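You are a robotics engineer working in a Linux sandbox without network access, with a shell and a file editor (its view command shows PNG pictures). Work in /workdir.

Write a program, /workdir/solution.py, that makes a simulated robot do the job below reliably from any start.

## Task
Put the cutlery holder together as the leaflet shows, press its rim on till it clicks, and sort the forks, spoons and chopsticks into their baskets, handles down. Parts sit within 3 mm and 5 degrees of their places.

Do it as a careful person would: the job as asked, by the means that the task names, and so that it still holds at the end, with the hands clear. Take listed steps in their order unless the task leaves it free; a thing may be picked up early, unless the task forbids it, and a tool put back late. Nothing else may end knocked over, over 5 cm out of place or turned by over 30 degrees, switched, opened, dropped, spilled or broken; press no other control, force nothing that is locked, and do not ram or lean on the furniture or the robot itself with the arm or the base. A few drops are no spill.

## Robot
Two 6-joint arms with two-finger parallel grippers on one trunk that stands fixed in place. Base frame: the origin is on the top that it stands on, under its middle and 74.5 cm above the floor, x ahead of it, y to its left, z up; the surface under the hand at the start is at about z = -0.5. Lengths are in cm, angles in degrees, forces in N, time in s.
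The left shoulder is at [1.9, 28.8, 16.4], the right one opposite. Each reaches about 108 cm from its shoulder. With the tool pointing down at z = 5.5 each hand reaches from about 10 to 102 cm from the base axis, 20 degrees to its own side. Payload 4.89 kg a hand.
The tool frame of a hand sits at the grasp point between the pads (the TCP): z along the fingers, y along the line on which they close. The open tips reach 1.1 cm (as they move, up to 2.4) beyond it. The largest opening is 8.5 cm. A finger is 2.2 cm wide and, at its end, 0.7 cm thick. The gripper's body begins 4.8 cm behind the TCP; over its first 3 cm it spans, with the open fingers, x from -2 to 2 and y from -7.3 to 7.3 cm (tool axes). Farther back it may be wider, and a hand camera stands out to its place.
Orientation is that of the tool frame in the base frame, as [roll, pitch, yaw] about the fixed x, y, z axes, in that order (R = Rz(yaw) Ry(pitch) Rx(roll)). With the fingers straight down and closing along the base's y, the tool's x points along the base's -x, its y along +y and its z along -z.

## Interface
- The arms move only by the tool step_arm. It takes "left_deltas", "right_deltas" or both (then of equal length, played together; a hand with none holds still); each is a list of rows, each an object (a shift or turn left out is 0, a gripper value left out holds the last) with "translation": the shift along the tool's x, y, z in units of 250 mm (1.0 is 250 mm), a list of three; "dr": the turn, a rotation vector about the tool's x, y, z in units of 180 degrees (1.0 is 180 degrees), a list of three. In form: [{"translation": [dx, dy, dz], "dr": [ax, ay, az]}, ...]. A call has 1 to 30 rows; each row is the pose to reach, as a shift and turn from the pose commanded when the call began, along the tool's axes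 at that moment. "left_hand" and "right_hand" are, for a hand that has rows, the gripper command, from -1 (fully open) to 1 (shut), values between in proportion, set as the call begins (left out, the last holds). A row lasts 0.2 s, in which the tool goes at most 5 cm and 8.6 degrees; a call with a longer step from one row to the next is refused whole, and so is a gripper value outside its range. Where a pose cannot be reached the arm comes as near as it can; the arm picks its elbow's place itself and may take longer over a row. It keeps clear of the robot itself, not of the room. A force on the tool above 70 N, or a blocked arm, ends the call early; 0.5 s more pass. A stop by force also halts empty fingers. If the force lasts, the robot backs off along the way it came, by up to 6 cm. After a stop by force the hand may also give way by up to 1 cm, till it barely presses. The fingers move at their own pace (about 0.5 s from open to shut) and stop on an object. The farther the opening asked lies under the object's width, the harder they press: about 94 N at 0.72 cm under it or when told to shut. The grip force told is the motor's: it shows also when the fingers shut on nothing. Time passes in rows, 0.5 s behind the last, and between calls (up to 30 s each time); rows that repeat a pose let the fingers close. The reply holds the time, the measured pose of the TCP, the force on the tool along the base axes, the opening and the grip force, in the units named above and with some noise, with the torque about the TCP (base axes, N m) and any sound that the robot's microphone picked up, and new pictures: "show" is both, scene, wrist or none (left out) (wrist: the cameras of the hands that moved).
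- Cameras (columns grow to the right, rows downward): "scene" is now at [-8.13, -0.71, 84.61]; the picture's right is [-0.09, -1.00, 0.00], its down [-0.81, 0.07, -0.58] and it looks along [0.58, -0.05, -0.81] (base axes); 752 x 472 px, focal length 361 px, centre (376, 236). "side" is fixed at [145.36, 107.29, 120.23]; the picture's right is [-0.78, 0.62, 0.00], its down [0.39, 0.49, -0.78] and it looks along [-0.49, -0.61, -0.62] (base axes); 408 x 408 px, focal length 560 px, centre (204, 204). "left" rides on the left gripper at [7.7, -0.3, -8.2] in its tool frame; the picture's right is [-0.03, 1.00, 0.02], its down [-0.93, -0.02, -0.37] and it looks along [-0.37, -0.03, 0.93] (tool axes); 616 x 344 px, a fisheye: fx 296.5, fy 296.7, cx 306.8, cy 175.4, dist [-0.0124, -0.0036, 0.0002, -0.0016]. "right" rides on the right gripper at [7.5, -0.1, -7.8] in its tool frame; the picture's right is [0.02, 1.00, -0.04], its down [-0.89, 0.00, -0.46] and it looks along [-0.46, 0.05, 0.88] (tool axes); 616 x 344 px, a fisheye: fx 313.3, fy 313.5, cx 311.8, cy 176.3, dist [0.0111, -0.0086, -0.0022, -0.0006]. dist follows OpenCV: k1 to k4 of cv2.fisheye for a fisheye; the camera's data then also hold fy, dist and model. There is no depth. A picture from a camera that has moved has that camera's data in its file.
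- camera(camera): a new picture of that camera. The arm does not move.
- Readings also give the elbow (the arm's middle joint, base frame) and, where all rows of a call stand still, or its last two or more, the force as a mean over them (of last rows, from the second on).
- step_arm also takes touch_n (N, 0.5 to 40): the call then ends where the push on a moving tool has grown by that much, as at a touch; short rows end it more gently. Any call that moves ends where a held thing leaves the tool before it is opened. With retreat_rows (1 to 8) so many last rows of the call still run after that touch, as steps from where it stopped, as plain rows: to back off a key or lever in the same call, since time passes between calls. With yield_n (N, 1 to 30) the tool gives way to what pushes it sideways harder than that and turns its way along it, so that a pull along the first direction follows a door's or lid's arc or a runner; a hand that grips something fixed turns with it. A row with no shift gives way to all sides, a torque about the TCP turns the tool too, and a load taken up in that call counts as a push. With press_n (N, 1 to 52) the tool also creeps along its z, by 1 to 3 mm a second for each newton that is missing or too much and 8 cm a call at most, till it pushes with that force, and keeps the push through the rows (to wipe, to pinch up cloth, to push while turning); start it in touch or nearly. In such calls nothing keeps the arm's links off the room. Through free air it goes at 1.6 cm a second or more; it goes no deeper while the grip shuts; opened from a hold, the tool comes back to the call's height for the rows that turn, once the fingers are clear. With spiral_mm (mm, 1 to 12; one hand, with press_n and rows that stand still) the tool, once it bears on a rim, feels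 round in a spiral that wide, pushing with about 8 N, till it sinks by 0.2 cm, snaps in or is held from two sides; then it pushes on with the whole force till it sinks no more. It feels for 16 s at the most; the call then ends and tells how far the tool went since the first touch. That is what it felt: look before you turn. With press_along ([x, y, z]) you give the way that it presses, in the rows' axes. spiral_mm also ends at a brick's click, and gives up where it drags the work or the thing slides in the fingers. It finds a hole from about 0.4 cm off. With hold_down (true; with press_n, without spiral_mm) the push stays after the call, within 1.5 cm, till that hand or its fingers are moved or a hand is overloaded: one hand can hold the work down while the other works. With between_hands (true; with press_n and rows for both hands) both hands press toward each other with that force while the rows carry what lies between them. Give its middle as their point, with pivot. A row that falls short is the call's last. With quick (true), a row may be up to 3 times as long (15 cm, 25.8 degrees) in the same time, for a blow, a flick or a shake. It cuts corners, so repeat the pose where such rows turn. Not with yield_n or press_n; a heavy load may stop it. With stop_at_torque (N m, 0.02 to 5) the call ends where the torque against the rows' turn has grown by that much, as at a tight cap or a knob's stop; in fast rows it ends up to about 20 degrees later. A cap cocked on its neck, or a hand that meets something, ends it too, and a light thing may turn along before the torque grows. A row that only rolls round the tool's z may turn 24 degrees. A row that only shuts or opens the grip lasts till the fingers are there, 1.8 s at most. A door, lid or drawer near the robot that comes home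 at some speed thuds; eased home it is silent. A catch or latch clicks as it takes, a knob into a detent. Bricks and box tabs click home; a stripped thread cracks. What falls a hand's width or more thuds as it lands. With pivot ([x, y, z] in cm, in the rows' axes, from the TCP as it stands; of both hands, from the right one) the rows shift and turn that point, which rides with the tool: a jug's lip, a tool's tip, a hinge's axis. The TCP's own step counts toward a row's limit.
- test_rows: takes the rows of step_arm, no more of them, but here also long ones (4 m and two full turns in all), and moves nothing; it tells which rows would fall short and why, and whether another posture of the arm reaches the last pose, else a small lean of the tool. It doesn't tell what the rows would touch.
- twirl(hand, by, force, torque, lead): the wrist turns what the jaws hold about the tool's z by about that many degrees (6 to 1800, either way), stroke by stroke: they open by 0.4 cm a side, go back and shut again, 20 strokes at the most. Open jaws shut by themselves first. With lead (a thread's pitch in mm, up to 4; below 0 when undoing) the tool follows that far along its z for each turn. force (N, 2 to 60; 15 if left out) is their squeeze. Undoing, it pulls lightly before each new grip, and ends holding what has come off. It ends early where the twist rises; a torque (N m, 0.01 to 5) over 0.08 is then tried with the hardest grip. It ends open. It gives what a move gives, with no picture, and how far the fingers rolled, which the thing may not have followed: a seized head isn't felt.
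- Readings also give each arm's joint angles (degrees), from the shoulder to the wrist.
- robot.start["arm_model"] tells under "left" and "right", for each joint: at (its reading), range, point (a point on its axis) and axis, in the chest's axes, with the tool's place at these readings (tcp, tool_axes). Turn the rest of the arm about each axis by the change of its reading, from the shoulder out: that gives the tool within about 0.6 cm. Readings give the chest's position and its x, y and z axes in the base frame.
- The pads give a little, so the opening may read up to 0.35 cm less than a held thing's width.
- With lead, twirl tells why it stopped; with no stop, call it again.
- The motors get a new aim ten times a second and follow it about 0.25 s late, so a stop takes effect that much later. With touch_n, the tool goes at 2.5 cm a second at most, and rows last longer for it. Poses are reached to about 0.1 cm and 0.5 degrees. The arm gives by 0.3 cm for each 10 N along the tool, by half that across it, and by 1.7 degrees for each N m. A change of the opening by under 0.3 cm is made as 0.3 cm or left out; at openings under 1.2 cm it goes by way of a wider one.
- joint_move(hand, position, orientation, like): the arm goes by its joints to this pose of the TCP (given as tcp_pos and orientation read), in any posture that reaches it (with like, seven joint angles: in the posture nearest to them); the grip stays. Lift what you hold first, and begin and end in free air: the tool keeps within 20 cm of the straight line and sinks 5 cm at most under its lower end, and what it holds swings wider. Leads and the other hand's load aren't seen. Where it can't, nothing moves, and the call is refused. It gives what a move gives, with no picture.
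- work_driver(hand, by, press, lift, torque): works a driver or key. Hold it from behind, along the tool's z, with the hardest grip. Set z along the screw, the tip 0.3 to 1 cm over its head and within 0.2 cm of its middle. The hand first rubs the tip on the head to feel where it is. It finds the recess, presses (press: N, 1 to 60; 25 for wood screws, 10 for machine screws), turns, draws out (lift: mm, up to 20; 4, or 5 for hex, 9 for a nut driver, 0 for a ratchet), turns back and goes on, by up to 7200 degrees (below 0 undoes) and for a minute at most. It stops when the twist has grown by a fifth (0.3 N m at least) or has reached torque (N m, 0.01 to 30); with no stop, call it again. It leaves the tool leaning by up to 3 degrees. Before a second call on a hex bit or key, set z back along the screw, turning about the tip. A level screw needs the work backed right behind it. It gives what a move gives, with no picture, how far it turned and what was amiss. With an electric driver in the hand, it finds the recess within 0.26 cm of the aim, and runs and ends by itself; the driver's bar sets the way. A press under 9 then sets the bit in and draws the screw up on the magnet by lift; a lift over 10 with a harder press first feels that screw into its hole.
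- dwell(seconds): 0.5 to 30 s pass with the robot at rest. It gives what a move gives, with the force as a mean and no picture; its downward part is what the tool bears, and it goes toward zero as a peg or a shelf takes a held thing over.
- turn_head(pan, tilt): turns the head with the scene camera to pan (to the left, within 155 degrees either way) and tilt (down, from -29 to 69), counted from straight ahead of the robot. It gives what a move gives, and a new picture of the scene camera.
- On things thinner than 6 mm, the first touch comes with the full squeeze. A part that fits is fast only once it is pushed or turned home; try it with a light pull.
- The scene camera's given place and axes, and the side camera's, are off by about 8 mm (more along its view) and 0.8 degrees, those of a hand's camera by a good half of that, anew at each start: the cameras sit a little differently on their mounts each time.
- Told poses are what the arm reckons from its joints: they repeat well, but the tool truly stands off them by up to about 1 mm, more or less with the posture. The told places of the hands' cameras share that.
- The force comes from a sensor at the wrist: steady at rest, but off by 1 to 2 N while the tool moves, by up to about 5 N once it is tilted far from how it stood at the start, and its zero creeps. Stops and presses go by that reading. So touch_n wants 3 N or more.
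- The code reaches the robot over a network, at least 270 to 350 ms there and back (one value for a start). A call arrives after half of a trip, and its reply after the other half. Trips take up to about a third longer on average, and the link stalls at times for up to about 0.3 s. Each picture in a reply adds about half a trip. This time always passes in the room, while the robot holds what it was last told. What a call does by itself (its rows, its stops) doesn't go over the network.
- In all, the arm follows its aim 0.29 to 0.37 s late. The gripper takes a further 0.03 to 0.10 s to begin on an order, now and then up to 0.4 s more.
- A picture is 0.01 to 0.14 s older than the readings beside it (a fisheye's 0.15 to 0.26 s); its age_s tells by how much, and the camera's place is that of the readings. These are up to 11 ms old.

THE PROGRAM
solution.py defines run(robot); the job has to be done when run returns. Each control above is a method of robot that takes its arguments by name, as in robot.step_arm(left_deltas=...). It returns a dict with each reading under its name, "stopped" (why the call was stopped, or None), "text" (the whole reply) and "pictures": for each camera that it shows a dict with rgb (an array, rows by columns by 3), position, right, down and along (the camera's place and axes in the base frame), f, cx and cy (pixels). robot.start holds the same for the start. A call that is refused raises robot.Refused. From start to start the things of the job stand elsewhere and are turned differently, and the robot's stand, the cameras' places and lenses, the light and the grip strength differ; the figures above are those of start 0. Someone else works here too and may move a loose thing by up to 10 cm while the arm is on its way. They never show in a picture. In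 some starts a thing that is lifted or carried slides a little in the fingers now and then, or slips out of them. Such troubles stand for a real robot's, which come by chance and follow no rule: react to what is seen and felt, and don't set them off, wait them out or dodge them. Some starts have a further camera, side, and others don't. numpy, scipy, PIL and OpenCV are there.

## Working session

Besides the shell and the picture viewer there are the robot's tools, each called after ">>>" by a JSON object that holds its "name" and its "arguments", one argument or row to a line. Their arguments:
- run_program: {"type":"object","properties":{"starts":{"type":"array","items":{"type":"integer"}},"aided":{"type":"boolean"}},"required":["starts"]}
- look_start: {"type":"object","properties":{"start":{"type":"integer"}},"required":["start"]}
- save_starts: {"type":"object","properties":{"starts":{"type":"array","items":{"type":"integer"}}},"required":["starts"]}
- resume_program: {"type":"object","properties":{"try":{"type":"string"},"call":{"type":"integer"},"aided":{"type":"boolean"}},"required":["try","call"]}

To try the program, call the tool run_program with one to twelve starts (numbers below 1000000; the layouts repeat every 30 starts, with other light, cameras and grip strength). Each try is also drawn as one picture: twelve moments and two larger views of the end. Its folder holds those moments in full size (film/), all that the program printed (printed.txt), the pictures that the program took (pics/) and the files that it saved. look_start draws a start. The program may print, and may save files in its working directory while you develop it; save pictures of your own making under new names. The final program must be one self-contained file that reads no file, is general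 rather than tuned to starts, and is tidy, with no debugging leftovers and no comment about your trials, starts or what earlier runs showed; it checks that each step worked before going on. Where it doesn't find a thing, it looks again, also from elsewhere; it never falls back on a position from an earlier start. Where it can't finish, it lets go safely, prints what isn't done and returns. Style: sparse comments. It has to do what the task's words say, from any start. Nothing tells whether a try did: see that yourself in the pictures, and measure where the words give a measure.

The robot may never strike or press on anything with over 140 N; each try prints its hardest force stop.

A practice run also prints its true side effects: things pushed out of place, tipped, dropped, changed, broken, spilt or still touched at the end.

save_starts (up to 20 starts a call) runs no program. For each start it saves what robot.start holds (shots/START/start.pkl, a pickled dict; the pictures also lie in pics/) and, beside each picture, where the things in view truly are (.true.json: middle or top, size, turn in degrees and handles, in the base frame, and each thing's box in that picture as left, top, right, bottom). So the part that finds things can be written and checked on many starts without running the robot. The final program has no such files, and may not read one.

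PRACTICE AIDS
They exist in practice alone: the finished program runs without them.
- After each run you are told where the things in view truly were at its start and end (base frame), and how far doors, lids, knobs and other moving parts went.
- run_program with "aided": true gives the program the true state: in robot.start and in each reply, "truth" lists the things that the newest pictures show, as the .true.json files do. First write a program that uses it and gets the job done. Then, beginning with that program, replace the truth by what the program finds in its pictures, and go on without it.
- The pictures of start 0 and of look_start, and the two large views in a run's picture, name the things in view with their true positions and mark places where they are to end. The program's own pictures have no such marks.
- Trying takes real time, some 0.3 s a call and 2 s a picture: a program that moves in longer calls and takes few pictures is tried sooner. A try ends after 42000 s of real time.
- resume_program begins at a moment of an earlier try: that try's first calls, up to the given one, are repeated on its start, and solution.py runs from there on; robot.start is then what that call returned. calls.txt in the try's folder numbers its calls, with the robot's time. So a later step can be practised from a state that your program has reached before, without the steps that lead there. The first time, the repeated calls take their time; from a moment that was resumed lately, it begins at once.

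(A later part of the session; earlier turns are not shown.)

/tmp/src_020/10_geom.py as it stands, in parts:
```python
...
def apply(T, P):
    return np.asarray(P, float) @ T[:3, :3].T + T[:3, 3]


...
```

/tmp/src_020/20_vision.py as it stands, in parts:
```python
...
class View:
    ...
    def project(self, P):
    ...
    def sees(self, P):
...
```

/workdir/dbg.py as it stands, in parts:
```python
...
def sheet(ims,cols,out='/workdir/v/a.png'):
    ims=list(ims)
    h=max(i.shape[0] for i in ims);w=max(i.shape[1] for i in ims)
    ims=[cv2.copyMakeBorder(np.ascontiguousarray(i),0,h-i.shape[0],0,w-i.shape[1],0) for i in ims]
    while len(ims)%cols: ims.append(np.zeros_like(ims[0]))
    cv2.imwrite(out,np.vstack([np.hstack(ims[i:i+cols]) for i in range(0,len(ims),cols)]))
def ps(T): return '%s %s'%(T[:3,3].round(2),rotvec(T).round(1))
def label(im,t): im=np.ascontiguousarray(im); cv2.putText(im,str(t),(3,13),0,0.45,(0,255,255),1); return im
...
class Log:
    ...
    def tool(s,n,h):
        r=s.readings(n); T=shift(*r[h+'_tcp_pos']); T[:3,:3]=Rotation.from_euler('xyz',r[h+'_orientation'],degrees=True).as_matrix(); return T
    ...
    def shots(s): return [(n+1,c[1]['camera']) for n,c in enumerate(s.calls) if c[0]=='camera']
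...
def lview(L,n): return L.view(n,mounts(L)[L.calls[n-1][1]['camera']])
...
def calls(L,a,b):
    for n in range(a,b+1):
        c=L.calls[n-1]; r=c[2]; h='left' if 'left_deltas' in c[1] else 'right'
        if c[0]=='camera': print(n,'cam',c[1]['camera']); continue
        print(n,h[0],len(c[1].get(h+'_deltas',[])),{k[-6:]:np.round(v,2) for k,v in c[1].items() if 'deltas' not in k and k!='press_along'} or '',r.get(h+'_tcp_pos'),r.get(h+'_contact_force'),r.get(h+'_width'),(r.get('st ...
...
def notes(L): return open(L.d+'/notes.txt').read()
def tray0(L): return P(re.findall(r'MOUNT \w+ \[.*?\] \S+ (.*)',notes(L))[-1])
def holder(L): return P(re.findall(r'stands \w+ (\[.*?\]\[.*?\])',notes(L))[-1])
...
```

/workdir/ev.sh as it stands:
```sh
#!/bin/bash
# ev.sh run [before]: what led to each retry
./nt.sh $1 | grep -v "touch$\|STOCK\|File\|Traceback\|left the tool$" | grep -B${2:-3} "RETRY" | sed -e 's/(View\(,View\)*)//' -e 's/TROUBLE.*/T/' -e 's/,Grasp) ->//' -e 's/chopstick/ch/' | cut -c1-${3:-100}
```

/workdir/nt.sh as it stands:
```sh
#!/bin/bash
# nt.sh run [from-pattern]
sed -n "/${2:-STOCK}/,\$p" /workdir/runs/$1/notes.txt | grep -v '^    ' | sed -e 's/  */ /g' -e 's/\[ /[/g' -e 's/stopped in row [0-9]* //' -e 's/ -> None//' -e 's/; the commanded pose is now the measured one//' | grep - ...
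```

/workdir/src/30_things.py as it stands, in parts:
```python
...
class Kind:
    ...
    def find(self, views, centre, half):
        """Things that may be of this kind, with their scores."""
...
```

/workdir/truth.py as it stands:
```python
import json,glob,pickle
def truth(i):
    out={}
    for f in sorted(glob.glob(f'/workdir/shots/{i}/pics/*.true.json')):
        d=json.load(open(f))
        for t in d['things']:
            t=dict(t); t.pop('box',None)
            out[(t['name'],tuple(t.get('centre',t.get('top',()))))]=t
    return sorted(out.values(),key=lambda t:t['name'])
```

```bash
cd /workdir && for s in 142 143 141; do echo == $s; ./nt.sh 021_start$s | grep -B4 -A1 "LOST.*basket" | cut -c1-150; done; echo == 134; ./nt.sh 021_start134 'PLAN rim' | grep -v "touch$\|STOCK" | cut -c1-140
```

```text
== 142
#132 confirm (red basket[29.72 -44.23 0.37][11.3 -1.9 -20. ],(View,View)) -> True
#135 shut right 0.4
#136 take (right,red basket[29.72 -44.23 0.37][11.3 -1.9 -20. ],Grasp) ->
#137 TEXT (right hand): the held thing left the tool
#137 LOST red basket 0.0 [34.4 -44.57 20.82][-106.4 -138.4 -11.2]
#137 RETRY the red basket slipped out of the fingers
== 143
#106 confirm (blue basket[39.84 -20.89 0.07][0.3 -0.6 -86.8],(View,View)) -> True
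#109 shut right 0.4
#110 take (right,blue basket[39.84 -20.89 0.07][0.3 -0.6 -86.8],Grasp) ->
#111 TEXT (right hand): the held thing left the tool
#111 LOST blue basket 0.0 [41.45 -18.96 27.06][-19.2 178.4 0.3]
#111 RETRY the blue basket slipped out of the fingers
--
#160 confirm (red basket[39.58 31.2 0.13][0.2 0. -0.8],(View,View)) -> True
#163 shut left 0.4
#164 take (left,red basket[39.58 31.2 0.13][0.2 0. -0.8],Grasp) ->
#165 TEXT (left hand): the held thing left the tool
#165 LOST red basket 0.0 [39.84 30.75 26.23][-121.7 132.3 0.1]
#165 RETRY the red basket slipped out of the fingers
== 141
#107 confirm (blue basket[35.4 29.81 0.37][0.2 -0.3 -13.4],(View)) -> True
#110 confirm (blue basket[35.43 29.81 0.3 ][0.3 -0.1 -13.4],(View,View)) -> True
#113 shut left 0.39
#114 TEXT (left hand): the held thing left the tool
#114 LOST blue basket 0.0 [35.43 29.78 15.58][-111.3 141.2 0.5]
#114 RETRY the blue basket slipped out of the fingers
== 134
#150 PLAN rim left tilt 0 open 3.0 cost 0.4
#152 confirm (rim[35.3 10.32 0.27][0. 0. 0.4],(View)) -> True
#155 confirm (rim[35.28 10.31 0.27][0. 0. 0.3],(View,View)) -> True
#158 shut left 0.82
#159 take (left,rim[35.28 10.31 0.27][0. 0. 0.3],Grasp) ->
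#161 load rim [0.1 0.01 -0.18][0.5 -0.2 0.2] 0.84 1 0
#164 seat [0.02 -0. 0.29][0.4 -0.2 0. ] [0.2 0. 1.8]
#171 holder [-0.07 0.25 0. ][0. 0. 0.2] 0.76
#171 sits rim 0.66
#172 shut left 0.0
#174 rim [-0.01 -0.03 -0.23][-0.1 -0. 0.1] [0. 0.8 0.7]
#178 rim 52 [0.06 -0.12 -0.16][0.5 0. 0. ] [-9.8 4.8 52.5]
#183 rim [0.04 -0. -0.43][0.1 -0.4 0.1] [0.7 0.4 0.6]
#187 rim 52 [0.09 -0.1 -0.4 ][0.5 -0.1 0.2] [-8.5 3.2 51.5]
#190 RETRY it did not end in its place
#205 holder [0.14 0.06 0. ][0. 0. -0.1] 0.60
#206 shut right 0.0
#208 rim [-0.02 0.02 -0.17][0. 0.1 -0.1] [0. -0.4 0.8]
#212 rim 52 [-0.11 0.1 -0.15][-0.2 -0.3 -0.2] [-7.7 -5.8 51.3]
#217 rim [-0.04 0.06 -0.4 ][-0.1 0. -0.1] [-0.3 0.2 1.1]
#221 rim 52 [-0.1 0.12 -0.35][-0.3 -0.3 0. ] [-7. -6.5 52.8]
#224 RETRY it did not end in its place
#240 holder [0.33 0.1 0. ][0. 0. -0.3] 0.59
#241 shut right 0.0
#243 rim [0.05 -0.07 -0.18][-0.2 0.1 0.2] [0.1 -0.1 1.1]
#247 rim 52 [-0.04 -0.16 -0.16][0.3 -0.3 0.2] [-7.5 -6.2 51.3]
#252 rim [-0.03 -0.04 -0.4 ][-0.1 -0.2 -0.2] [0.6 0.3 1.6]
#256 rim 52 [-0.1 -0.11 -0.37][0.4 -0.6 -0.1] [-6.9 -6.7 52.8]
#259 RETRY it did not end in its place
#275 holder [0.46 0.14 0. ][0. 0. -0.1] 0.71
#276 shut right 0.0
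#278 rim [0.05 0.04 -0.18][-0.1 0. -0.1] [0.2 0.2 1.5]
#282 rim 52 [-0.04 0.09 -0.16][-0.3 -0.2 -0.2] [-9.2 -5.7 52. ]
#287 rim [-0.07 -0.03 -0.4 ][-0.1 0. -0.1] [-0.2 0.2 1.5]
#291 rim 52 [-0.18 0.08 -0.37][-0.2 -0.3 -0.1] [-6.5 -9. 51.2]
#294 RETRY it did not end in its place
#310 holder [0.03 0.02 0. ][0. 0. 0.7] 0.66
#311 shut right 0.0
#314 RETRY the rim was not felt where it was seen
```

```bash
cd /workdir && python - <<'E'
import re,glob,numpy as np
for f in sorted(glob.glob('runs/02*/notes.txt')+glob.glob('runs/019*/notes.txt')):
    t=open(f).read(); i=t.find('load rim')
    if i<0: continue
    nums=lambda s:np.array(re.findall(r'-?\d+\.?\d*',s),float)
    pre=re.findall(r'holder (\[.*)',t[:i]); seats=re.findall(r'seat (\[.*?\])',t[:i])
    t=t[i:]
    R=re.findall(r'#\d+ rim (\d*) ?(\[.*?\])',t)[:4]
    print(f[14:17],'load',nums(t.split('\n')[0])[:2],'seat',nums(re.search(r'seat (.*)',t)[1])[2],'hold',nums(re.search(r'holder (.*)',t)[1])[[0,1,5]],' '.join('%s:%.2f'%(a,nums(b)[2]) for a,b in R),'| baskets',[nums(s)[2] for s in seats],'pre',[nums(p)[:2].tolist() for p in pre][-4:])
E
grep -h "heard" runs/021_start134/notes.txt | head
```

```text
31/ load [0.09 0.04] seat 0.12 hold [ 0.05  0.05 -0.2 ] :-0.13 45:0.02 :-0.02 25:0.00 | baskets [np.float64(0.64), np.float64(0.49), np.float64(-0.06), np.float64(-0.1), np.float64(0.07), np.float64(-0.04)] pre [[0.35, 0.05], [-0.01, 0.02], [-0.0, 0.07], [0.06, 0.03]]
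35/ load [ 0.03 -0.03] seat 0.01 hold [ 0.07 -0.04 -0.  ] :-0.02 25:0.00 :-0.02 25:0.00 | baskets [np.float64(0.9), np.float64(0.95), np.float64(0.13), np.float64(-0.12), np.float64(-0.07), np.float64(-0.11)] pre [[0.04, -0.01], [0.06, -0.04], [-0.05, 0.07], [0.05, -0.02]]
36/ load [ 0.03 -0.06] seat 0.02 hold [ 0.11 -0.05  0.  ] :-0.10 25:-0.07 :-0.11 25:-0.08 | baskets [np.float64(0.47), np.float64(0.5), np.float64(-0.03), np.float64(-0.07), np.float64(-0.08), np.float64(-0.12)] pre [[-0.19, -0.06], [0.09, 0.0], [-0.11, 0.01], [0.04, 0.0]]
120 load [0.04 0.04] seat 0.07 hold [-0.06 -0.01 -0.2 ] :-0.13 25:-0.02 :-0.04 25:-0.02 | baskets [np.float64(0.81), np.float64(0.82), np.float64(0.11), np.float64(-0.08), np.float64(-0.15), np.float64(-0.08)] pre [[-0.0, -0.01], [-0.05, 0.0], [0.01, -0.0], [0.06, 0.01]]
121 load [0.06 0.07] seat 0.1 hold [-0.04  0.04 -0.1 ] :-0.11 35:0.03 :0.00 25:0.02 | baskets [np.float64(0.09), np.float64(-0.08), np.float64(-0.13), np.float64(-0.1)] pre [[-0.09, 0.06], [0.01, 0.02], [0.04, -0.02], [0.01, -0.0]]
122 load [0.06 0.03] seat 0.48 hold [-0.09  0.34 -0.5 ] :0.01 25:0.03 :0.00 25:0.02 | baskets [np.float64(0.44), np.float64(0.11), np.float64(0.23), np.float64(-0.02), np.float64(-0.05)] pre [[0.0, -0.0], [0.01, 0.09], [0.02, -0.01], [0.08, -0.54]]
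123 load [0.07 0.07] seat 0.02 hold [-0.01  0.05  0.2 ] :-0.09 25:0.06 :0.04 25:0.06 | baskets [np.float64(0.1), np.float64(-0.13), np.float64(-0.07), np.float64(-0.11)] pre [[0.0, -0.03], [-0.02, 0.04], [0.03, 0.08], [-0.05, -0.02]]
124 load [0.1  0.01] seat 0.07 hold [ 0.    0.12 -0.6 ] :-0.02 25:0.13 :0.13 25:0.15 | baskets [np.float64(0.08), np.float64(-0.07), np.float64(-0.1), np.float64(-0.14)] pre [[-0.03, 0.03], [0.03, -0.01], [0.02, -0.0], [0.01, 0.01]]
125 load [ 0.02 -0.04] seat 0.1 hold [-0.01 -0.02 -0.2 ] :-0.09 35:0.03 :-0.01 25:0.02 | baskets [np.float64(0.09), np.float64(0.01), np.float64(-0.1), np.float64(-0.08)] pre [[-0.0, -0.09], [0.04, -0.01], [-0.01, 0.02], [0.0, 0.01]]
127 load [ 0.08 -0.02] seat 0.13 hold [-0.04 -0.    0.2 ] :-0.05 35:0.09 :0.05 25:0.07 | baskets [np.float64(0.09), np.float64(-0.15), np.float64(-0.01), np.float64(-0.06)] pre [[0.03, 0.01], [0.03, -0.02], [-0.02, 0.07], [0.05, -0.02]]
129 load [-0.    0.01] seat 0.12 hold [ 0.   -0.02 -0.1 ] :-0.13 25:0.03 :0.00 25:0.02 | baskets [np.float64(0.05), np.float64(-0.01), np.float64(-0.05), np.float64(6.43), np.float64(6.43), np.float64(6.21), np.float64(6.32), np.float64(6.33), np.float64(6.31), np.float64(6.23), np.float64(6.23), np.float64(6.1), np.float64(-0.05)] pre [[-0.03, -0.0], [-0.02, -0.38], [-0.05, 0.04], [-0.03, -0.01]]
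130 load [-0.01 -0.03] seat 0.11 hold [-0.08  0.03 -0.3 ] :-0.13 25:0.00 :-0.02 25:0.00 | baskets [np.float64(0.56), np.float64(0.47), np.float64(-0.03), np.float64(-0.07), np.float64(-0.04), np.float64(-0.08)] pre [[0.08, -0.39], [0.02, -0.08], [-0.01, 0.02], [0.07, 0.05]]
131 load [0.04 0.01] seat -0.08 hold [-0.01  0.01  0.1 ] :0.00 25:0.02 :-0.02 25:0.00 | baskets [np.float64(0.63), np.float64(0.69), np.float64(-0.09), np.float64(-0.08), np.float64(-0.06), np.float64(-0.12)] pre [[-0.33, -0.02], [-0.06, -0.04], [-0.01, 0.03], [0.08, 0.02]]
132 load [ 0.03 -0.02] seat 0.14 hold [-0.03  0.04 -0.2 ] :-0.13 25:0.03 :0.00 25:0.02 | baskets [np.float64(0.63), np.float64(0.05), np.float64(-0.06), np.float64(-0.0), np.float64(0.03)] pre [[0.03, -0.07], [-0.02, -0.02], [0.02, 0.03], [0.06, -0.04]]
133 load [ 0.03 -0.  ] seat 0.08 hold [ 0.04 -0.03  0.1 ] :-0.26 25:-0.14 :-0.15 25:-0.13 | baskets [np.float64(0.52), np.float64(0.51), np.float64(-0.06), np.float64(-0.09), np.float64(-0.1), np.float64(-0.1)] pre [[0.04, 0.03], [-0.09, -0.01], [0.02, 0.05], [-0.0, -0.08]]
134 load [0.1  0.01] seat 0.29 hold [-0.07  0.25  0.2 ] :-0.23 52:-0.16 :-0.43 52:-0.40 | baskets [np.float64(0.1), np.float64(7.69), np.float64(-0.04), np.float64(-0.09), np.float64(-0.12)] pre [[-0.06, -0.0], [-0.04, -0.01], [-0.01, 0.0], [0.11, -0.6]]
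135 load [ 0.06 -0.03] seat 0.0 hold [-0.03 -0.05  0.2 ] :-0.03 25:-0.01 :-0.02 25:0.00 | baskets [np.float64(0.07), np.float64(-0.03), np.float64(-0.09), np.float64(-0.12)] pre [[-0.02, 0.09], [-0.07, 0.0], [0.07, -0.01], [0.01, -0.0]]
136 load [0.08 0.06] seat 0.14 hold [-0.01  0.02  0.  ] :-0.12 25:0.00 :-0.01 25:0.01 | baskets [np.float64(0.45), np.float64(0.17), np.float64(-0.01), np.float64(-0.09), np.float64(-0.08)] pre [[0.06, -0.21], [0.02, -0.01], [-0.02, -0.0], [0.05, 0.01]]
137 load [0.15 0.05] seat -0.06 hold [-0.12 -0.04 -0.6 ] :-0.13 25:0.00 :-0.02 25:0.01 | baskets [np.float64(0.03), np.float64(0.01), np.float64(-0.13), np.float64(0.01)] pre [[-0.07, 0.08], [0.04, 0.01], [-0.01, -0.03], [0.05, 0.0]]
138 load [0.07 0.  ] seat 0.1 hold [-0.02 -0.02 -0.  ] :-0.13 35:0.02 :0.00 25:0.02 | baskets [np.float64(0.08), np.float64(-0.03), np.float64(-0.18), np.float64(-0.19), np.float64(-0.06)] pre [[0.01, 0.0], [-0.07, -0.01], [0.0, 0.04], [0.08, -0.02]]
139 load [ 0.03 -0.04] seat 0.1 hold [-0.01  0.04 -0.3 ] :-0.14 25:-0.02 :-0.03 25:-0.01 | baskets [np.float64(0.03), np.float64(-0.03), np.float64(-0.1), np.float64(-0.12)] pre [[-0.0, 0.0], [0.03, -0.0], [-0.01, 0.03], [0.03, 0.01]]
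140 load [-0.03  0.02] seat 0.03 hold [-0.02  0.03 -0.  ] :-0.09 25:0.04 :0.04 25:0.06 | baskets [np.float64(0.11), np.float64(-0.06), np.float64(-0.07), np.float64(-0.02)] pre [[-0.02, 0.02], [-0.04, -0.03], [0.03, 0.0], [-0.0, 0.0]]
141 load [ 0.02 -0.05] seat 0.12 hold [ 0.09 -0.03 -0.3 ] :-0.30 35:-0.14 :-0.15 25:-0.13 | baskets [np.float64(1.09), np.float64(0.98), np.float64(0.11), np.float64(-0.01), np.float64(0.08), np.float64(-0.12)] pre [[0.03, -0.04], [-0.05, 0.02], [0.06, 0.07], [-0.13, -0.05]]
144 load [ 0.07 -0.  ] seat -0.01 hold [-0.02 -0.04 -0.2 ] :-0.02 25:0.00 :-0.03 25:-0.01 | baskets [np.float64(0.05), np.float64(-0.11), np.float64(0.06), np.float64(-0.19)] pre [[-0.01, -0.03], [0.01, -0.01], [0.03, 0.0], [-0.01, 0.03]]
```

```bash
cd /workdir && cat > t1.py <<'E'
from dbg import *
L=Log('021_start134'); sh=[n for n,h in L.shots() if 145<n<200]; print(sh)
H=tray0(L)
def crop(n,p,sc=2.2,size=(620,400)):
    v=lview(L,n); c=v.project(p); im=cv2.resize((255*(v.rgb/255)**.7).astype(np.uint8)[:,:,::-1],None,fx=sc,fy=sc,interpolation=cv2.INTER_CUBIC)
    return label(cv2.getRectSubPix(im,size,tuple(map(float,c*sc))),n)
sheet([crop(n,apply(H,(0,0,9))) for n in (148,150,169,171)],2)
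E
python t1.py
```

```text
[148, 150, 152, 155, 161, 169, 171, 194, 196, 198]
```

View /workdir/v/a.png

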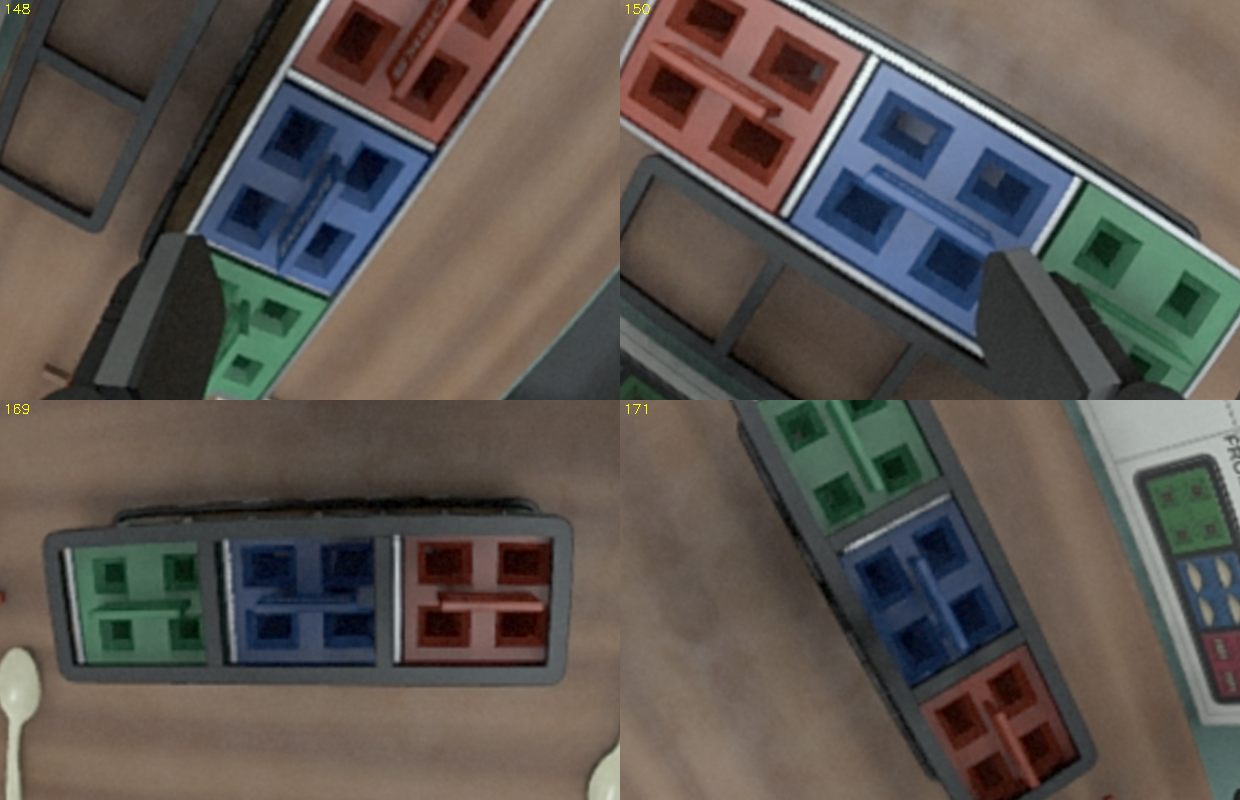

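```bash
cd /workdir && echo == 138; ./nt.sh 021_start138 'PLAN fork' | grep -v "STOCK" | cut -c1-130 | head -32; echo == 139; ./nt.sh 021_start139 | grep -v STOCK | tail -42 | cut -c1-170
```

```text
== 138
#471 PLAN fork left tilt 0 open 2.6 cost 11.2
#473 confirm (fork[67.92 44.6 -0.12][0. 0.3 -4.9],(View)) -> True
#476 confirm (fork[67.93 44.58 -0.07][0. 0. -5.],(View,View)) -> True
#479 shut left 0.92
#480 take (left,fork[67.93 44.58 -0.07][0. 0. -5.],Grasp) ->
#482 TEXT (left hand): touch
#484 set_down (left,([67.06 18.26 2.32][-123.9 130.5 0. ]))
#484 PLAN fork left tilt 35 open 2.6 cost 10.0
#487 confirm (fork[67.09 17.65 -0.15][-0.6 0.5 86.8],(View)) -> True
#490 confirm (fork[67.05 17.65 -0.07][-0.1 -0. 87.1],(View,View)) -> True
#493 shut left 0.88
#494 take (left,fork[67.05 17.65 -0.07][-0.1 -0. 87.1],Grasp) ->
#495 TEXT (left hand): the held thing left the tool
#495 LOST fork 0.0 [68.38 17.94 9.6 ][-75.3 -152.1 51.7]
#495 RETRY the fork slipped out of the fingers
#499 holder [0.13 -0.11 0. ][0. 0. 0.2] 0.63
#499 filled -0.16
#512 holder [0.04 -0.07 0. ][0. 0. 0.1] 0.61
#512 PLAN fork left tilt -55 open 1.7 cost 17.0
#515 confirm (fork[66.14 18.23 -0.2 ][-0.5 0.4 106.6],(View)) -> True
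#518 confirm (fork[66.1 18.2 -0.07][0.2 -0.1 106.9],(View,View)) -> True
#520 TEXT (left hand): touch
#521 RETRY the fingers missed the fork
#525 holder [0.07 -0.15 0. ][0. 0. 0.] 0.64
#525 filled -0.11
#538 holder [0.03 -0.09 0. ][0. 0. -0.] 0.65
#538 PLAN fork left tilt -55 open 1.7 cost 18.6
#541 confirm (fork[66.12 18.25 -0.14][-0.3 0.3 106.7],(View)) -> True
#544 confirm (fork[66.1 18.25 -0.11][-0.4 0.3 106.6],(View,View)) -> True
#546 TEXT (left hand): touch
#547 RETRY the fingers missed the fork
#551 holder [0.06 -0.14 0. ][0. 0. 0.1] 0.63
== 139
#276 confirm (chopstick[39.69 42.88 0.61][0.1 0.1 -84.6],(View,View)) -> True
#279 shut right 0.53
#280 take (right,chopstick[39.69 42.88 0.61][0.1 0.1 -84.6],Grasp) ->
#282 TEXT (right hand): touch
#284 set_down (right,([53.46 2.15 2.51][-122.3 119.7 12.9]))
#284 PLAN chopstick right tilt 45 open 2.6 cost 4.3
#287 confirm (chopstick[53.5 3.39 -0.42][-0.5 -0.4 -89.6],(View)) -> True
#290 confirm (chopstick[53.39 3.27 -0.18][0.1 0.3 -89.2],(View,View)) -> True
#293 TEXT (right hand): touch
#294 shut right 0.0
#296 RETRY the fingers missed the chopstick
#300 holder [0.1 -0.09 0. ][0. 0. -0.1] 0.82
#300 filled -0.11
#315 holder [0.09 -0.07 0. ][0. 0. -0.1] 0.82
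#315 PLAN chopstick right tilt 45 open 2.6 cost 4.7
#317 confirm (chopstick[57.31 11.91 -0.38][-0.3 -0.3 -89.9],(View)) -> True
#320 confirm (chopstick[57.2 11.9 -0.2][-0.1 -0.1 -89.5],(View,View)) -> True
#323 TEXT (right hand): touch
#324 shut right 0.56
#325 take (right,chopstick[57.2 11.9 -0.2][-0.1 -0.1 -89.5],Grasp) ->
#329 load chopstick [0.06 0.03 -0.04][0.1 0.6 -0.1] 0.78 1 0
#331 glance [0.05 -0.1 0. ][0. 0. -0.1] 0.84
#332 TEXT heard: thud
#333 TEXT (right hand): touch
#333 in [-0.01 -0.06 7.92] [1.4 0.3 3.4] 0.4
#338 load chopstick [1.33 0.04 1.77][-0.1 -23.8 -0.1] 0.39 1 0
#338 RETRY the chopstick is not in the hand as it was
#339 TEXT stops so far: 1, the hardest at 91 N / (right hand): the force on the tool passed its limit at 91 N (the readings are from after the stop)
#339 set_down (right,([57.2 12.72 2.97][-101.2 100.3 41.9],[52.88 10.57 2.94][127.5 75.4 -53.2],[53.29 10.47 2.94][99.4 101.6 -41.5],[53.69 10.59 2.94][67.7 120.2 -28.2],
#339 RETRY the right arm met something
#340 TEXT stops so far: 2, the hardest at 91 N / (right hand): the force on the tool passed its limit at 83 N (the readings are from after the stop)
#340 set_down (right,([57.2 12.72 2.97][-101.2 100.3 41.9],[52.88 10.57 2.94][127.5 75.4 -53.2],[53.29 10.47 2.94][99.4 101.6 -41.5],[53.69 10.59 2.94][67.7 120.2 -28.2],
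#340 RETRY the right arm met something
#341 TEXT stops so far: 3, the hardest at 91 N / (right hand): the force on the tool passed its limit at 78 N (the readings are from after the stop)
#341 set_down (right,([57.2 12.72 2.97][-101.2 100.3 41.9],[52.88 10.57 2.94][127.5 75.4 -53.2],[53.29 10.47 2.94][99.4 101.6 -41.5],[53.69 10.59 2.94][67.7 120.2 -28.2],
#341 RETRY the right arm met something
#342 TEXT stops so far: 4, the hardest at 91 N / (right hand): the force on the tool passed its limit at 80 N (the readings are from after the stop)
#342 set_down (right,([57.2 12.72 2.97][-101.2 100.3 41.9],[52.88 10.57 2.94][127.5 75.4 -53.2],[53.29 10.47 2.94][99.4 101.6 -41.5],[53.69 10.59 2.94][67.7 120.2 -28.2],
#343 TEXT stops so far: 4, the hardest at 91 N / (right hand): touch
#344 TEXT stops so far: 4, the hardest at 91 N
#345 TEXT stops so far: 4, the hardest at 91 N
#346 TEXT stops so far: 4, the hardest at 91 N
```

```bash
cd /workdir && cat >> dbg.py <<'E'
def crop(L,n,p,sc=2.2,size=(620,400)):
    v=lview(L,n); c=v.project(np.array(p,float)); im=cv2.resize((255*(v.rgb/255)**.7).astype(np.uint8)[:,:,::-1],None,fx=sc,fy=sc,interpolation=cv2.INTER_CUBIC)
    return label(cv2.getRectSubPix(im,size,tuple(map(float,c*sc))),'%s #%d'%(L.d[-3:],n))
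E
cat > t1.py <<'E'
from dbg import *
A=Log('021_start138'); calls(A,519,521); B=Log('021_start139'); calls(B,291,296); calls(B,330,340)
print(ps(holder(B)),ps(B.tool(331,'right')),ps(B.tool(332,'right')))
sheet([crop(A,515,(66,18,0),1.6,(420,360)),crop(A,518,(66,18,0),1.2,(420,360)),crop(B,290,(53.4,3.3,.8),1.,(420,360)),crop(B,328,(50,5,16),1.2,(420,360)),crop(B,331,(47,5,14),1,(420,360)),crop(B,337,(50,5,16),1.2,(420,360))],3)
E
python t1.py
```

```text
519 l 4  [65.64, 19.91, 5.99] [1.5, 3.4, 5.2] 1.68  
520 l 11 {'ouch_n': np.int64(5)} [65.65, 19.97, 5.61] [0.0, 3.1, -0.1] 1.68 row 4  
521 l 5  [65.54, 19.85, 12.57] [-0.9, 0.0, 0.1] 1.68  
291 r 4  [53.45, 1.41, 6.51] [-1.5, -1.0, 0.0] 2.57  
292 r 11 {'ouch_n': np.int64(5)} [53.46, 1.44, 3.15] [-1.2, 0.3, 0.4] 2.57  
293 r 7 {'ouch_n': np.int64(3)} [53.42, 1.42, 2.95] [-0.5, 0.2, 0.7] 2.61 row 6  
294 r 3 {'t_hand': np.float64(1.0)} [53.41, 1.42, 2.96] [-1.3, -0.6, 0.8] 0.0  
295 r 3 {'t_hand': np.float64(0.39)} [53.41, 1.42, 2.95] [-1.0, 0.0, 0.3] 2.61  
296 r 5  [53.45, 1.55, 9.97] [-0.6, -0.6, -0.8] 2.61  
330 r 3  [53.48, 5.4, 22.31] [0.6, -0.3, 1.5] 0.56  
331 cam right
332 r 7  [45.03, 5.11, 22.25] [3.3, -0.4, 2.5] 0.4  thud
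333 r 17 {'ouch_n': np.int64(4)} [44.96, 5.12, 21.79] [1.4, 0.3, 3.4] 0.4 row 5  
334 r 3  [44.95, 5.22, 22.23] [0.7, 0.2, 1.6] 0.4  
335 r 7  [53.45, 5.3, 22.32] [-0.1, -0.6, 1.7] 0.4  
336 l 15  [42.59, 10.88, 31.01] [-1.3, 0.0, -0.5] 8.48  
337 cam left
338 l 15  [19.35, 24.46, 67.39] [0.4, 0.5, 0.3] 8.48  
339 r 23  [58.07, 12.71, 17.22] [-2.0, 0.1, 0.3] 0.49 row 22 
340 r 5  [57.78, 12.26, 10.77] [-1.5, -0.9, 2.6] 0.56 row 5  
[41.27 11.02  0.49] [0.  0.  1.2] [53.48  5.4  22.31] [   1.3 -135.1    0.7] [45.03  5.11 22.25] [   1.3 -136.     0.5]
```

View /workdir/v/a.png

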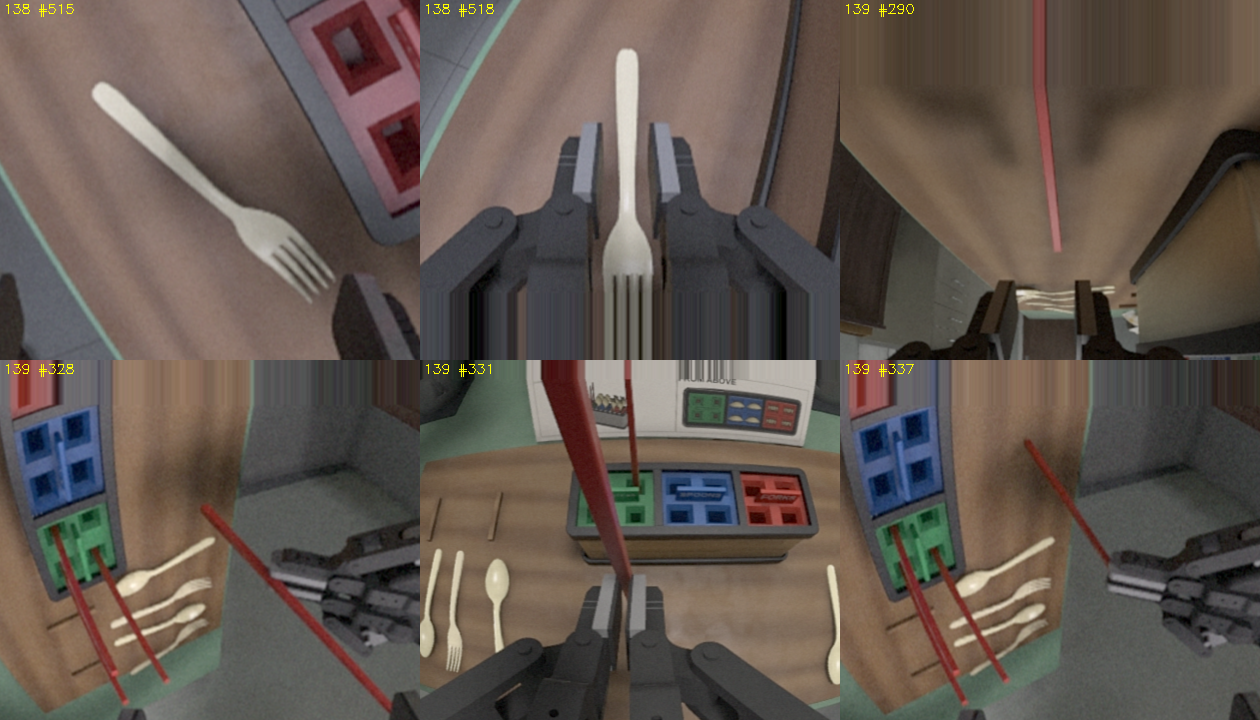

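```bash
cd /workdir && echo == 137; ./nt.sh 021_start137 'PLAN spoon' | grep -v "STOCK\|confirm\|shut\|take" | cut -c1-120 | sed -n '1,/PLAN fork/p' | tail -50; ./nt.sh 021_start137 | grep -B4 -m2 "did not end" | cut -c1-120; echo == 133;  ./ev.sh 021_start133 3 130 | head -9;  python - <<'E'
import re,glob,numpy as np
for f in sorted(glob.glob('runs/02*/notes.txt')+glob.glob('runs/019*/notes.txt')):
    t=open(f).read(); lv=float(re.findall(r'MOUNT.*\] \S+ \[ *\S+ +\S+ +(\S+?) *\]',t)[-1]); o=[]
    for blk in t.split('PLAN ')[1:]:
        if not blk.startswith('chop'): continue
        z=re.findall(r'confirm \(chopstick\[ *\S+ +\S+ +(\S+?) *\]',blk)
        if z and float(z[-1])<lv-.55: o.append('%s/%s%s'%(blk.split()[3],(re.findall(r'shut \w+ (\S+)',blk)or['-'])[0],'L' if 'LOST' in blk else 'R' if 'RETRY' in blk else ''))
    if o: print(f[14:17],*o,end='; ')
E
```

```text
== 137
#452 TEXT (left hand): touch
#454 set_down (left,([54.17 -9.57 2.83][-89.3 156.3 0. ]))
#454 PLAN spoon left tilt 25 open 2.6 cost 7.2
#463 TEXT (left hand): touch
#471 load spoon [0.03 -0.07 -0.12][0.8 -0.9 0.1] 0.48 2 1
#473 glance [0.1 0.12 0. ][0. 0. -0.1] 0.80
#476 in [-0. 0.01 0.04] [-3.1 2. 0.1] 0.95
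#483 holder [0.1 0.01 0. ][0. 0. 0.2] 0.79
#483 filled 0.55
#483 stands spoon [41.78 -2.24 0.38][0. 0. -0.5] [-1.45 -1.8 ]
#483 PLAN spoon left tilt 0 open 2.6 cost 5.7
#493 TEXT (left hand): the held thing left the tool
#493 LOST spoon 0.0 [59.29 1.7 5.92][58.5 169.9 -0.2]
#493 RETRY the spoon slipped out of the fingers
#497 holder [0.03 -0.03 0. ][0. 0. 0.2] 0.76
#497 filled -0.04
#510 holder [0.06 0.13 0. ][0. 0. 0.1] 0.80
#510 PLAN spoon left tilt 12 open 2.6 cost 6.3
#525 set_down (left,([54.19 6.23 3.01][-84. 147. 8.8]))
#525 PLAN spoon left tilt 25 open 2.6 cost 4.4
#534 TEXT (left hand): touch
#542 load spoon [0.87 -0.03 -0.24][0.5 -1.4 0. ] 0.49 2 1
#544 glance [0.02 0.14 0. ][0. 0. -0.3] 0.74
#547 TEXT (left hand): touch
#547 in [-0.03 0.19 0.74] [-3.8 2.3 1.4] 0.93
#555 holder [0.05 -0.07 0. ][0. 0. -0.2] 0.69
#555 filled 0.90
#555 stands spoon [41.78 -2.24 0.38][0. 0. -0.5] [-1.45 1.8 ]
#555 PLAN spoon right tilt 12 open 2.6 cost 16.1
#569 set_down (right,([53.89 9.39 3.01][121.5 120.4 -12.8]))
#569 PLAN spoon left tilt 35 open 2.6 cost 7.4
#586 load spoon [0.15 0.03 -0.2 ][0.2 -1. 0. ] 0.59 2 0
#588 glance [0.04 0.16 0. ][0. 0. 0.1] 0.69
#591 in [0.03 -0.01 -0.04] [-2.7 1.8 0.1] 0.95
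#598 holder [0.1 -0.03 0. ][0. 0. 0.1] 0.68
#598 filled 0.86
#598 stands spoon [41.78 -2.24 0.38][0. 0. -0.5] [1.45 -1.8 ]
#604 lifted [0.4 -0.9 -2.7] [-0.08 0.03 0.03]
#608 leaflet [26.25 3.78 -0.42][0. 0. 0.7]
#613 leaflet [26.24 4.05 -0.42][0. 0. 1.5]
#613 slide_leaflet ([26.29 3.7 -0.42][0. 0. 0.7])
#613 PLAN spoon right tilt -25 open 2.6 cost 5.7
#630 load spoon [0.06 -0.01 -0.23][0.1 -0.2 -0.1] 0.56 2 0
#632 glance [0.03 -0.11 0. ][0. 0. 0.2] 0.63
#635 in [0.03 -0.08 -0.01] [-1.3 -1.7 -1.2] 0.95
#640 TEXT heard: thud
#642 holder [0.07 -0.07 0. ][0. 0. -0.3] 0.71
#642 filled 0.91
#642 stands spoon [41.78 -2.24 0.38][0. 0. -0.5] [1.45 1.8 ]
#642 PLAN fork right tilt -12 open 2.6 cost 13.7
#370 glance [0.08 0.14 0. ][0. 0. -0.] 0.72
#373 in [-0.01 -0.03 0.01] [-2.7 2.2 -0.5] 0.95
#380 holder [0.05 -0.03 0. ][0. 0. 0.1] 0.78
#380 filled -0.08
#380 RETRY it did not end in its place
--
#414 glance [0.08 0.15 0. ][0. 0. -0.1] 0.72
#417 in [-0.01 0. -0.02] [-3. 2.3 -0.1] 0.95
#424 holder [0.05 -0.03 0. ][0. 0. 0.1] 0.77
#424 filled -0.05
#424 RETRY it did not end in its place
== 133
#155 PLAN rim left tilt 0 open 3.0 cost 0.2
#158 confirm (rim[44.02 13.54 0.24][0. 0. -0.2],) -> True
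#161 confirm (rim[43.98 13.53 0.24][0. 0. -0.3],) T
#161 RETRY the rim is not where it was
--
#224 shut right 0.55
#225 take (right,ch[48.21 -19.91 0.3 ][0.6 0.7 -84.3]
#226 LOST ch 0.0 [52.96 -18.21 7.78][-57.3 -126.3 -52.2]
#226 RETRY the ch slipped out of the fingers
31/ -55/0.52 -55/0.52; 35/ -55/0.53 45/0.53L -55/0.53; 36/ 25/0.53 35/0.53; 121 0/0.53 45/0.53 -55/0.53 -55/0.53; 122 -55/0.5; 124 0/0.52 -55/0.52 -55/0.52 -55/0.52; 125 -55/0.53 45/0.53; 127 45/0.52; 130 45/0.52; 132 -55/0.56 -55/0.56; 135 35/0.53 35/0.53; 136 -55/0.53 25/0.53L 25/0.53; 137 -55/0.53 -55/0.53; 138 -55/0.52; 139 35/0.53 45/0.0R 45/0.56R; 140 35/0.52; 141 -55/0.51 -55/0.51; 
```

```bash
cd /workdir && cat > t1.py <<'E'
from dbg import *
A=Log('021_start137'); calls(A,371,378); calls(A,633,641)
print([n for n,h in A.shots() if 360<n<385 or 620<n<645])
H=holder(A); p=apply(H,(2,0,9)); q=apply(H,(7,0,17))
sheet([crop(A,365,q,1.3,(420,360)),crop(A,370,p,1.,(420,360)),crop(A,380,p,1.5,(420,360)),crop(A,627,q,1.3,(420,360)),crop(A,632,p,1,(420,360)),crop(A,642,p,1.8,(420,360))],3)
E
python t1.py; grep "load spoon\|PLAN spoon" runs/021_start137/notes.txt | head -8
```

```text
371 l 7  [42.0, -3.78, 21.85] [-3.1, 2.4, -0.3] 0.95  
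372 l 17 {'ouch_n': np.int64(4)} [41.99, -3.76, 18.26] [-3.1, 1.6, -0.6] 0.95  
373 l 22 {'ouch_n': np.int64(4)} [41.98, -3.78, 13.51] [-2.7, 2.2, -0.5] 0.95  
374 l 3 {'t_hand': np.float64(0.59)} [41.98, -3.78, 13.51] [-3.3, 2.0, -0.2] 1.85  
375 l 9  [41.97, -3.67, 16.67] [-3.5, 1.6, -0.9] 1.85  
376 l 9  [44.91, -3.19, 16.7] [-3.8, 1.4, -0.8] 1.8  
377 l 7  [48.9, -2.53, 23.64] [-3.0, 2.2, -1.0] 1.8  
378 l 3 {'t_hand': np.float64(-1.0)} [48.89, -2.53, 23.63] [-3.1, 2.3, -1.0] 8.53  
633 r 7  [45.06, 0.64, 21.79] [-0.6, -1.6, -1.3] 0.95  
634 r 17 {'ouch_n': np.int64(4)} [44.89, 0.73, 18.17] [-1.1, -2.0, -1.1] 0.95  
635 r 22 {'ouch_n': np.int64(4)} [45.0, -0.56, 13.48] [-1.3, -1.7, -1.2] 0.95  
636 r 3 {'t_hand': np.float64(0.59)} [44.99, -0.56, 13.48] [-1.3, -1.7, -1.2] 1.88  
637 r 9  [44.99, -0.52, 16.7] [-1.4, -1.6, -1.6] 1.88  
638 r 9  [47.98, -0.53, 16.7] [-1.3, -1.5, -1.5] 1.8  
639 r 7  [51.98, -0.53, 23.67] [-1.3, -1.5, -1.6] 1.8  
640 r 3 {'t_hand': np.float64(-1.0)} [51.97, -0.53, 23.66] [-1.3, -1.7, -1.8] 8.53  thud
641 r 14  [46.23, 3.75, 26.28] [0.6, -0.8, 0.0] 8.53  
[365, 367, 370, 380, 382, 384, 627, 629, 632, 642, 644]
#352 PLAN spoon left tilt -25 open 2.6 cost 7.2
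#368 load spoon [ 0.13 -0.01  0.02][0.5 0.3 0.1] 0.48 2 0
#395 PLAN spoon left tilt -25 open 2.6 cost 7.4
#412 load spoon [ 0.11  0.04 -0.05][ 0.3  0.2 -0.3] 0.55 2 0
#439 PLAN spoon left tilt 0 open 2.6 cost 9.7
#454 PLAN spoon left tilt 25 open 2.6 cost 7.2
#471 load spoon [ 0.03 -0.07 -0.12][ 0.8 -0.9  0.1] 0.48 2 1
#483 PLAN spoon left tilt 0 open 2.6 cost 5.7
```

View /workdir/v/a.png

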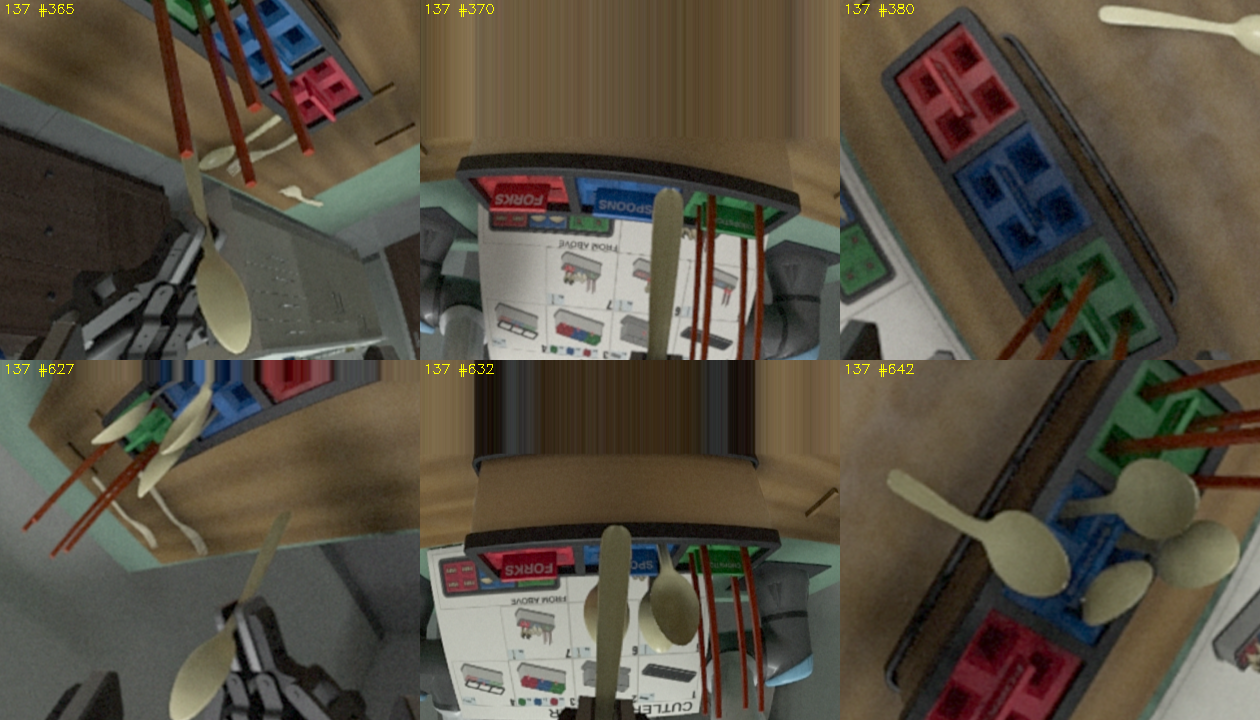

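```bash
cd /workdir && grep -o "^#[0-9]* STOCK\|ri([^)]*)" runs/021_start133/notes.txt | head -4 | tr '\n' ' '; cat > t1.py <<'E'
from dbg import *
ims=[]
for r,n0,p in (('021_start142',137,(41.8,-49.1,2.9)),('021_start143',165,(47.6,28.9,4.3))):
    A=Log(r); sh=[n for n,h in A.shots() if n>n0 and lview(A,n).sees(np.array([p])).all()]; sh.sort(key=lambda n:np.linalg.norm(lview(A,n).eye-p)); print(sh,[round(np.linalg.norm(lview(A,n).eye-p)) for n in sh])
    ims+=[crop(A,n,p,2,(300,280)) for n in sh[:4]]
sheet(ims,4)
E
python t1.py
```

```text
#58 STOCK ri(44,14,0.0) #180 STOCK ri(44,14,0.0) [154, 210, 174, 208, 156, 190, 192, 170, 152, 163, 167] [36, 37, 38, 39, 41, 43, 45, 49, 58, 76, 103]
[185, 203, 221, 192, 228, 174, 205, 187, 223, 194, 170, 172, 210, 226, 212, 230, 208, 176, 190, 233, 179, 235, 181, 237, 183] [28, 28, 28, 29, 30, 32, 34, 34, 34, 35, 35, 36, 37, 38, 38, 42, 42, 43, 48, 49, 53, 64, 69, 74, 78]
```

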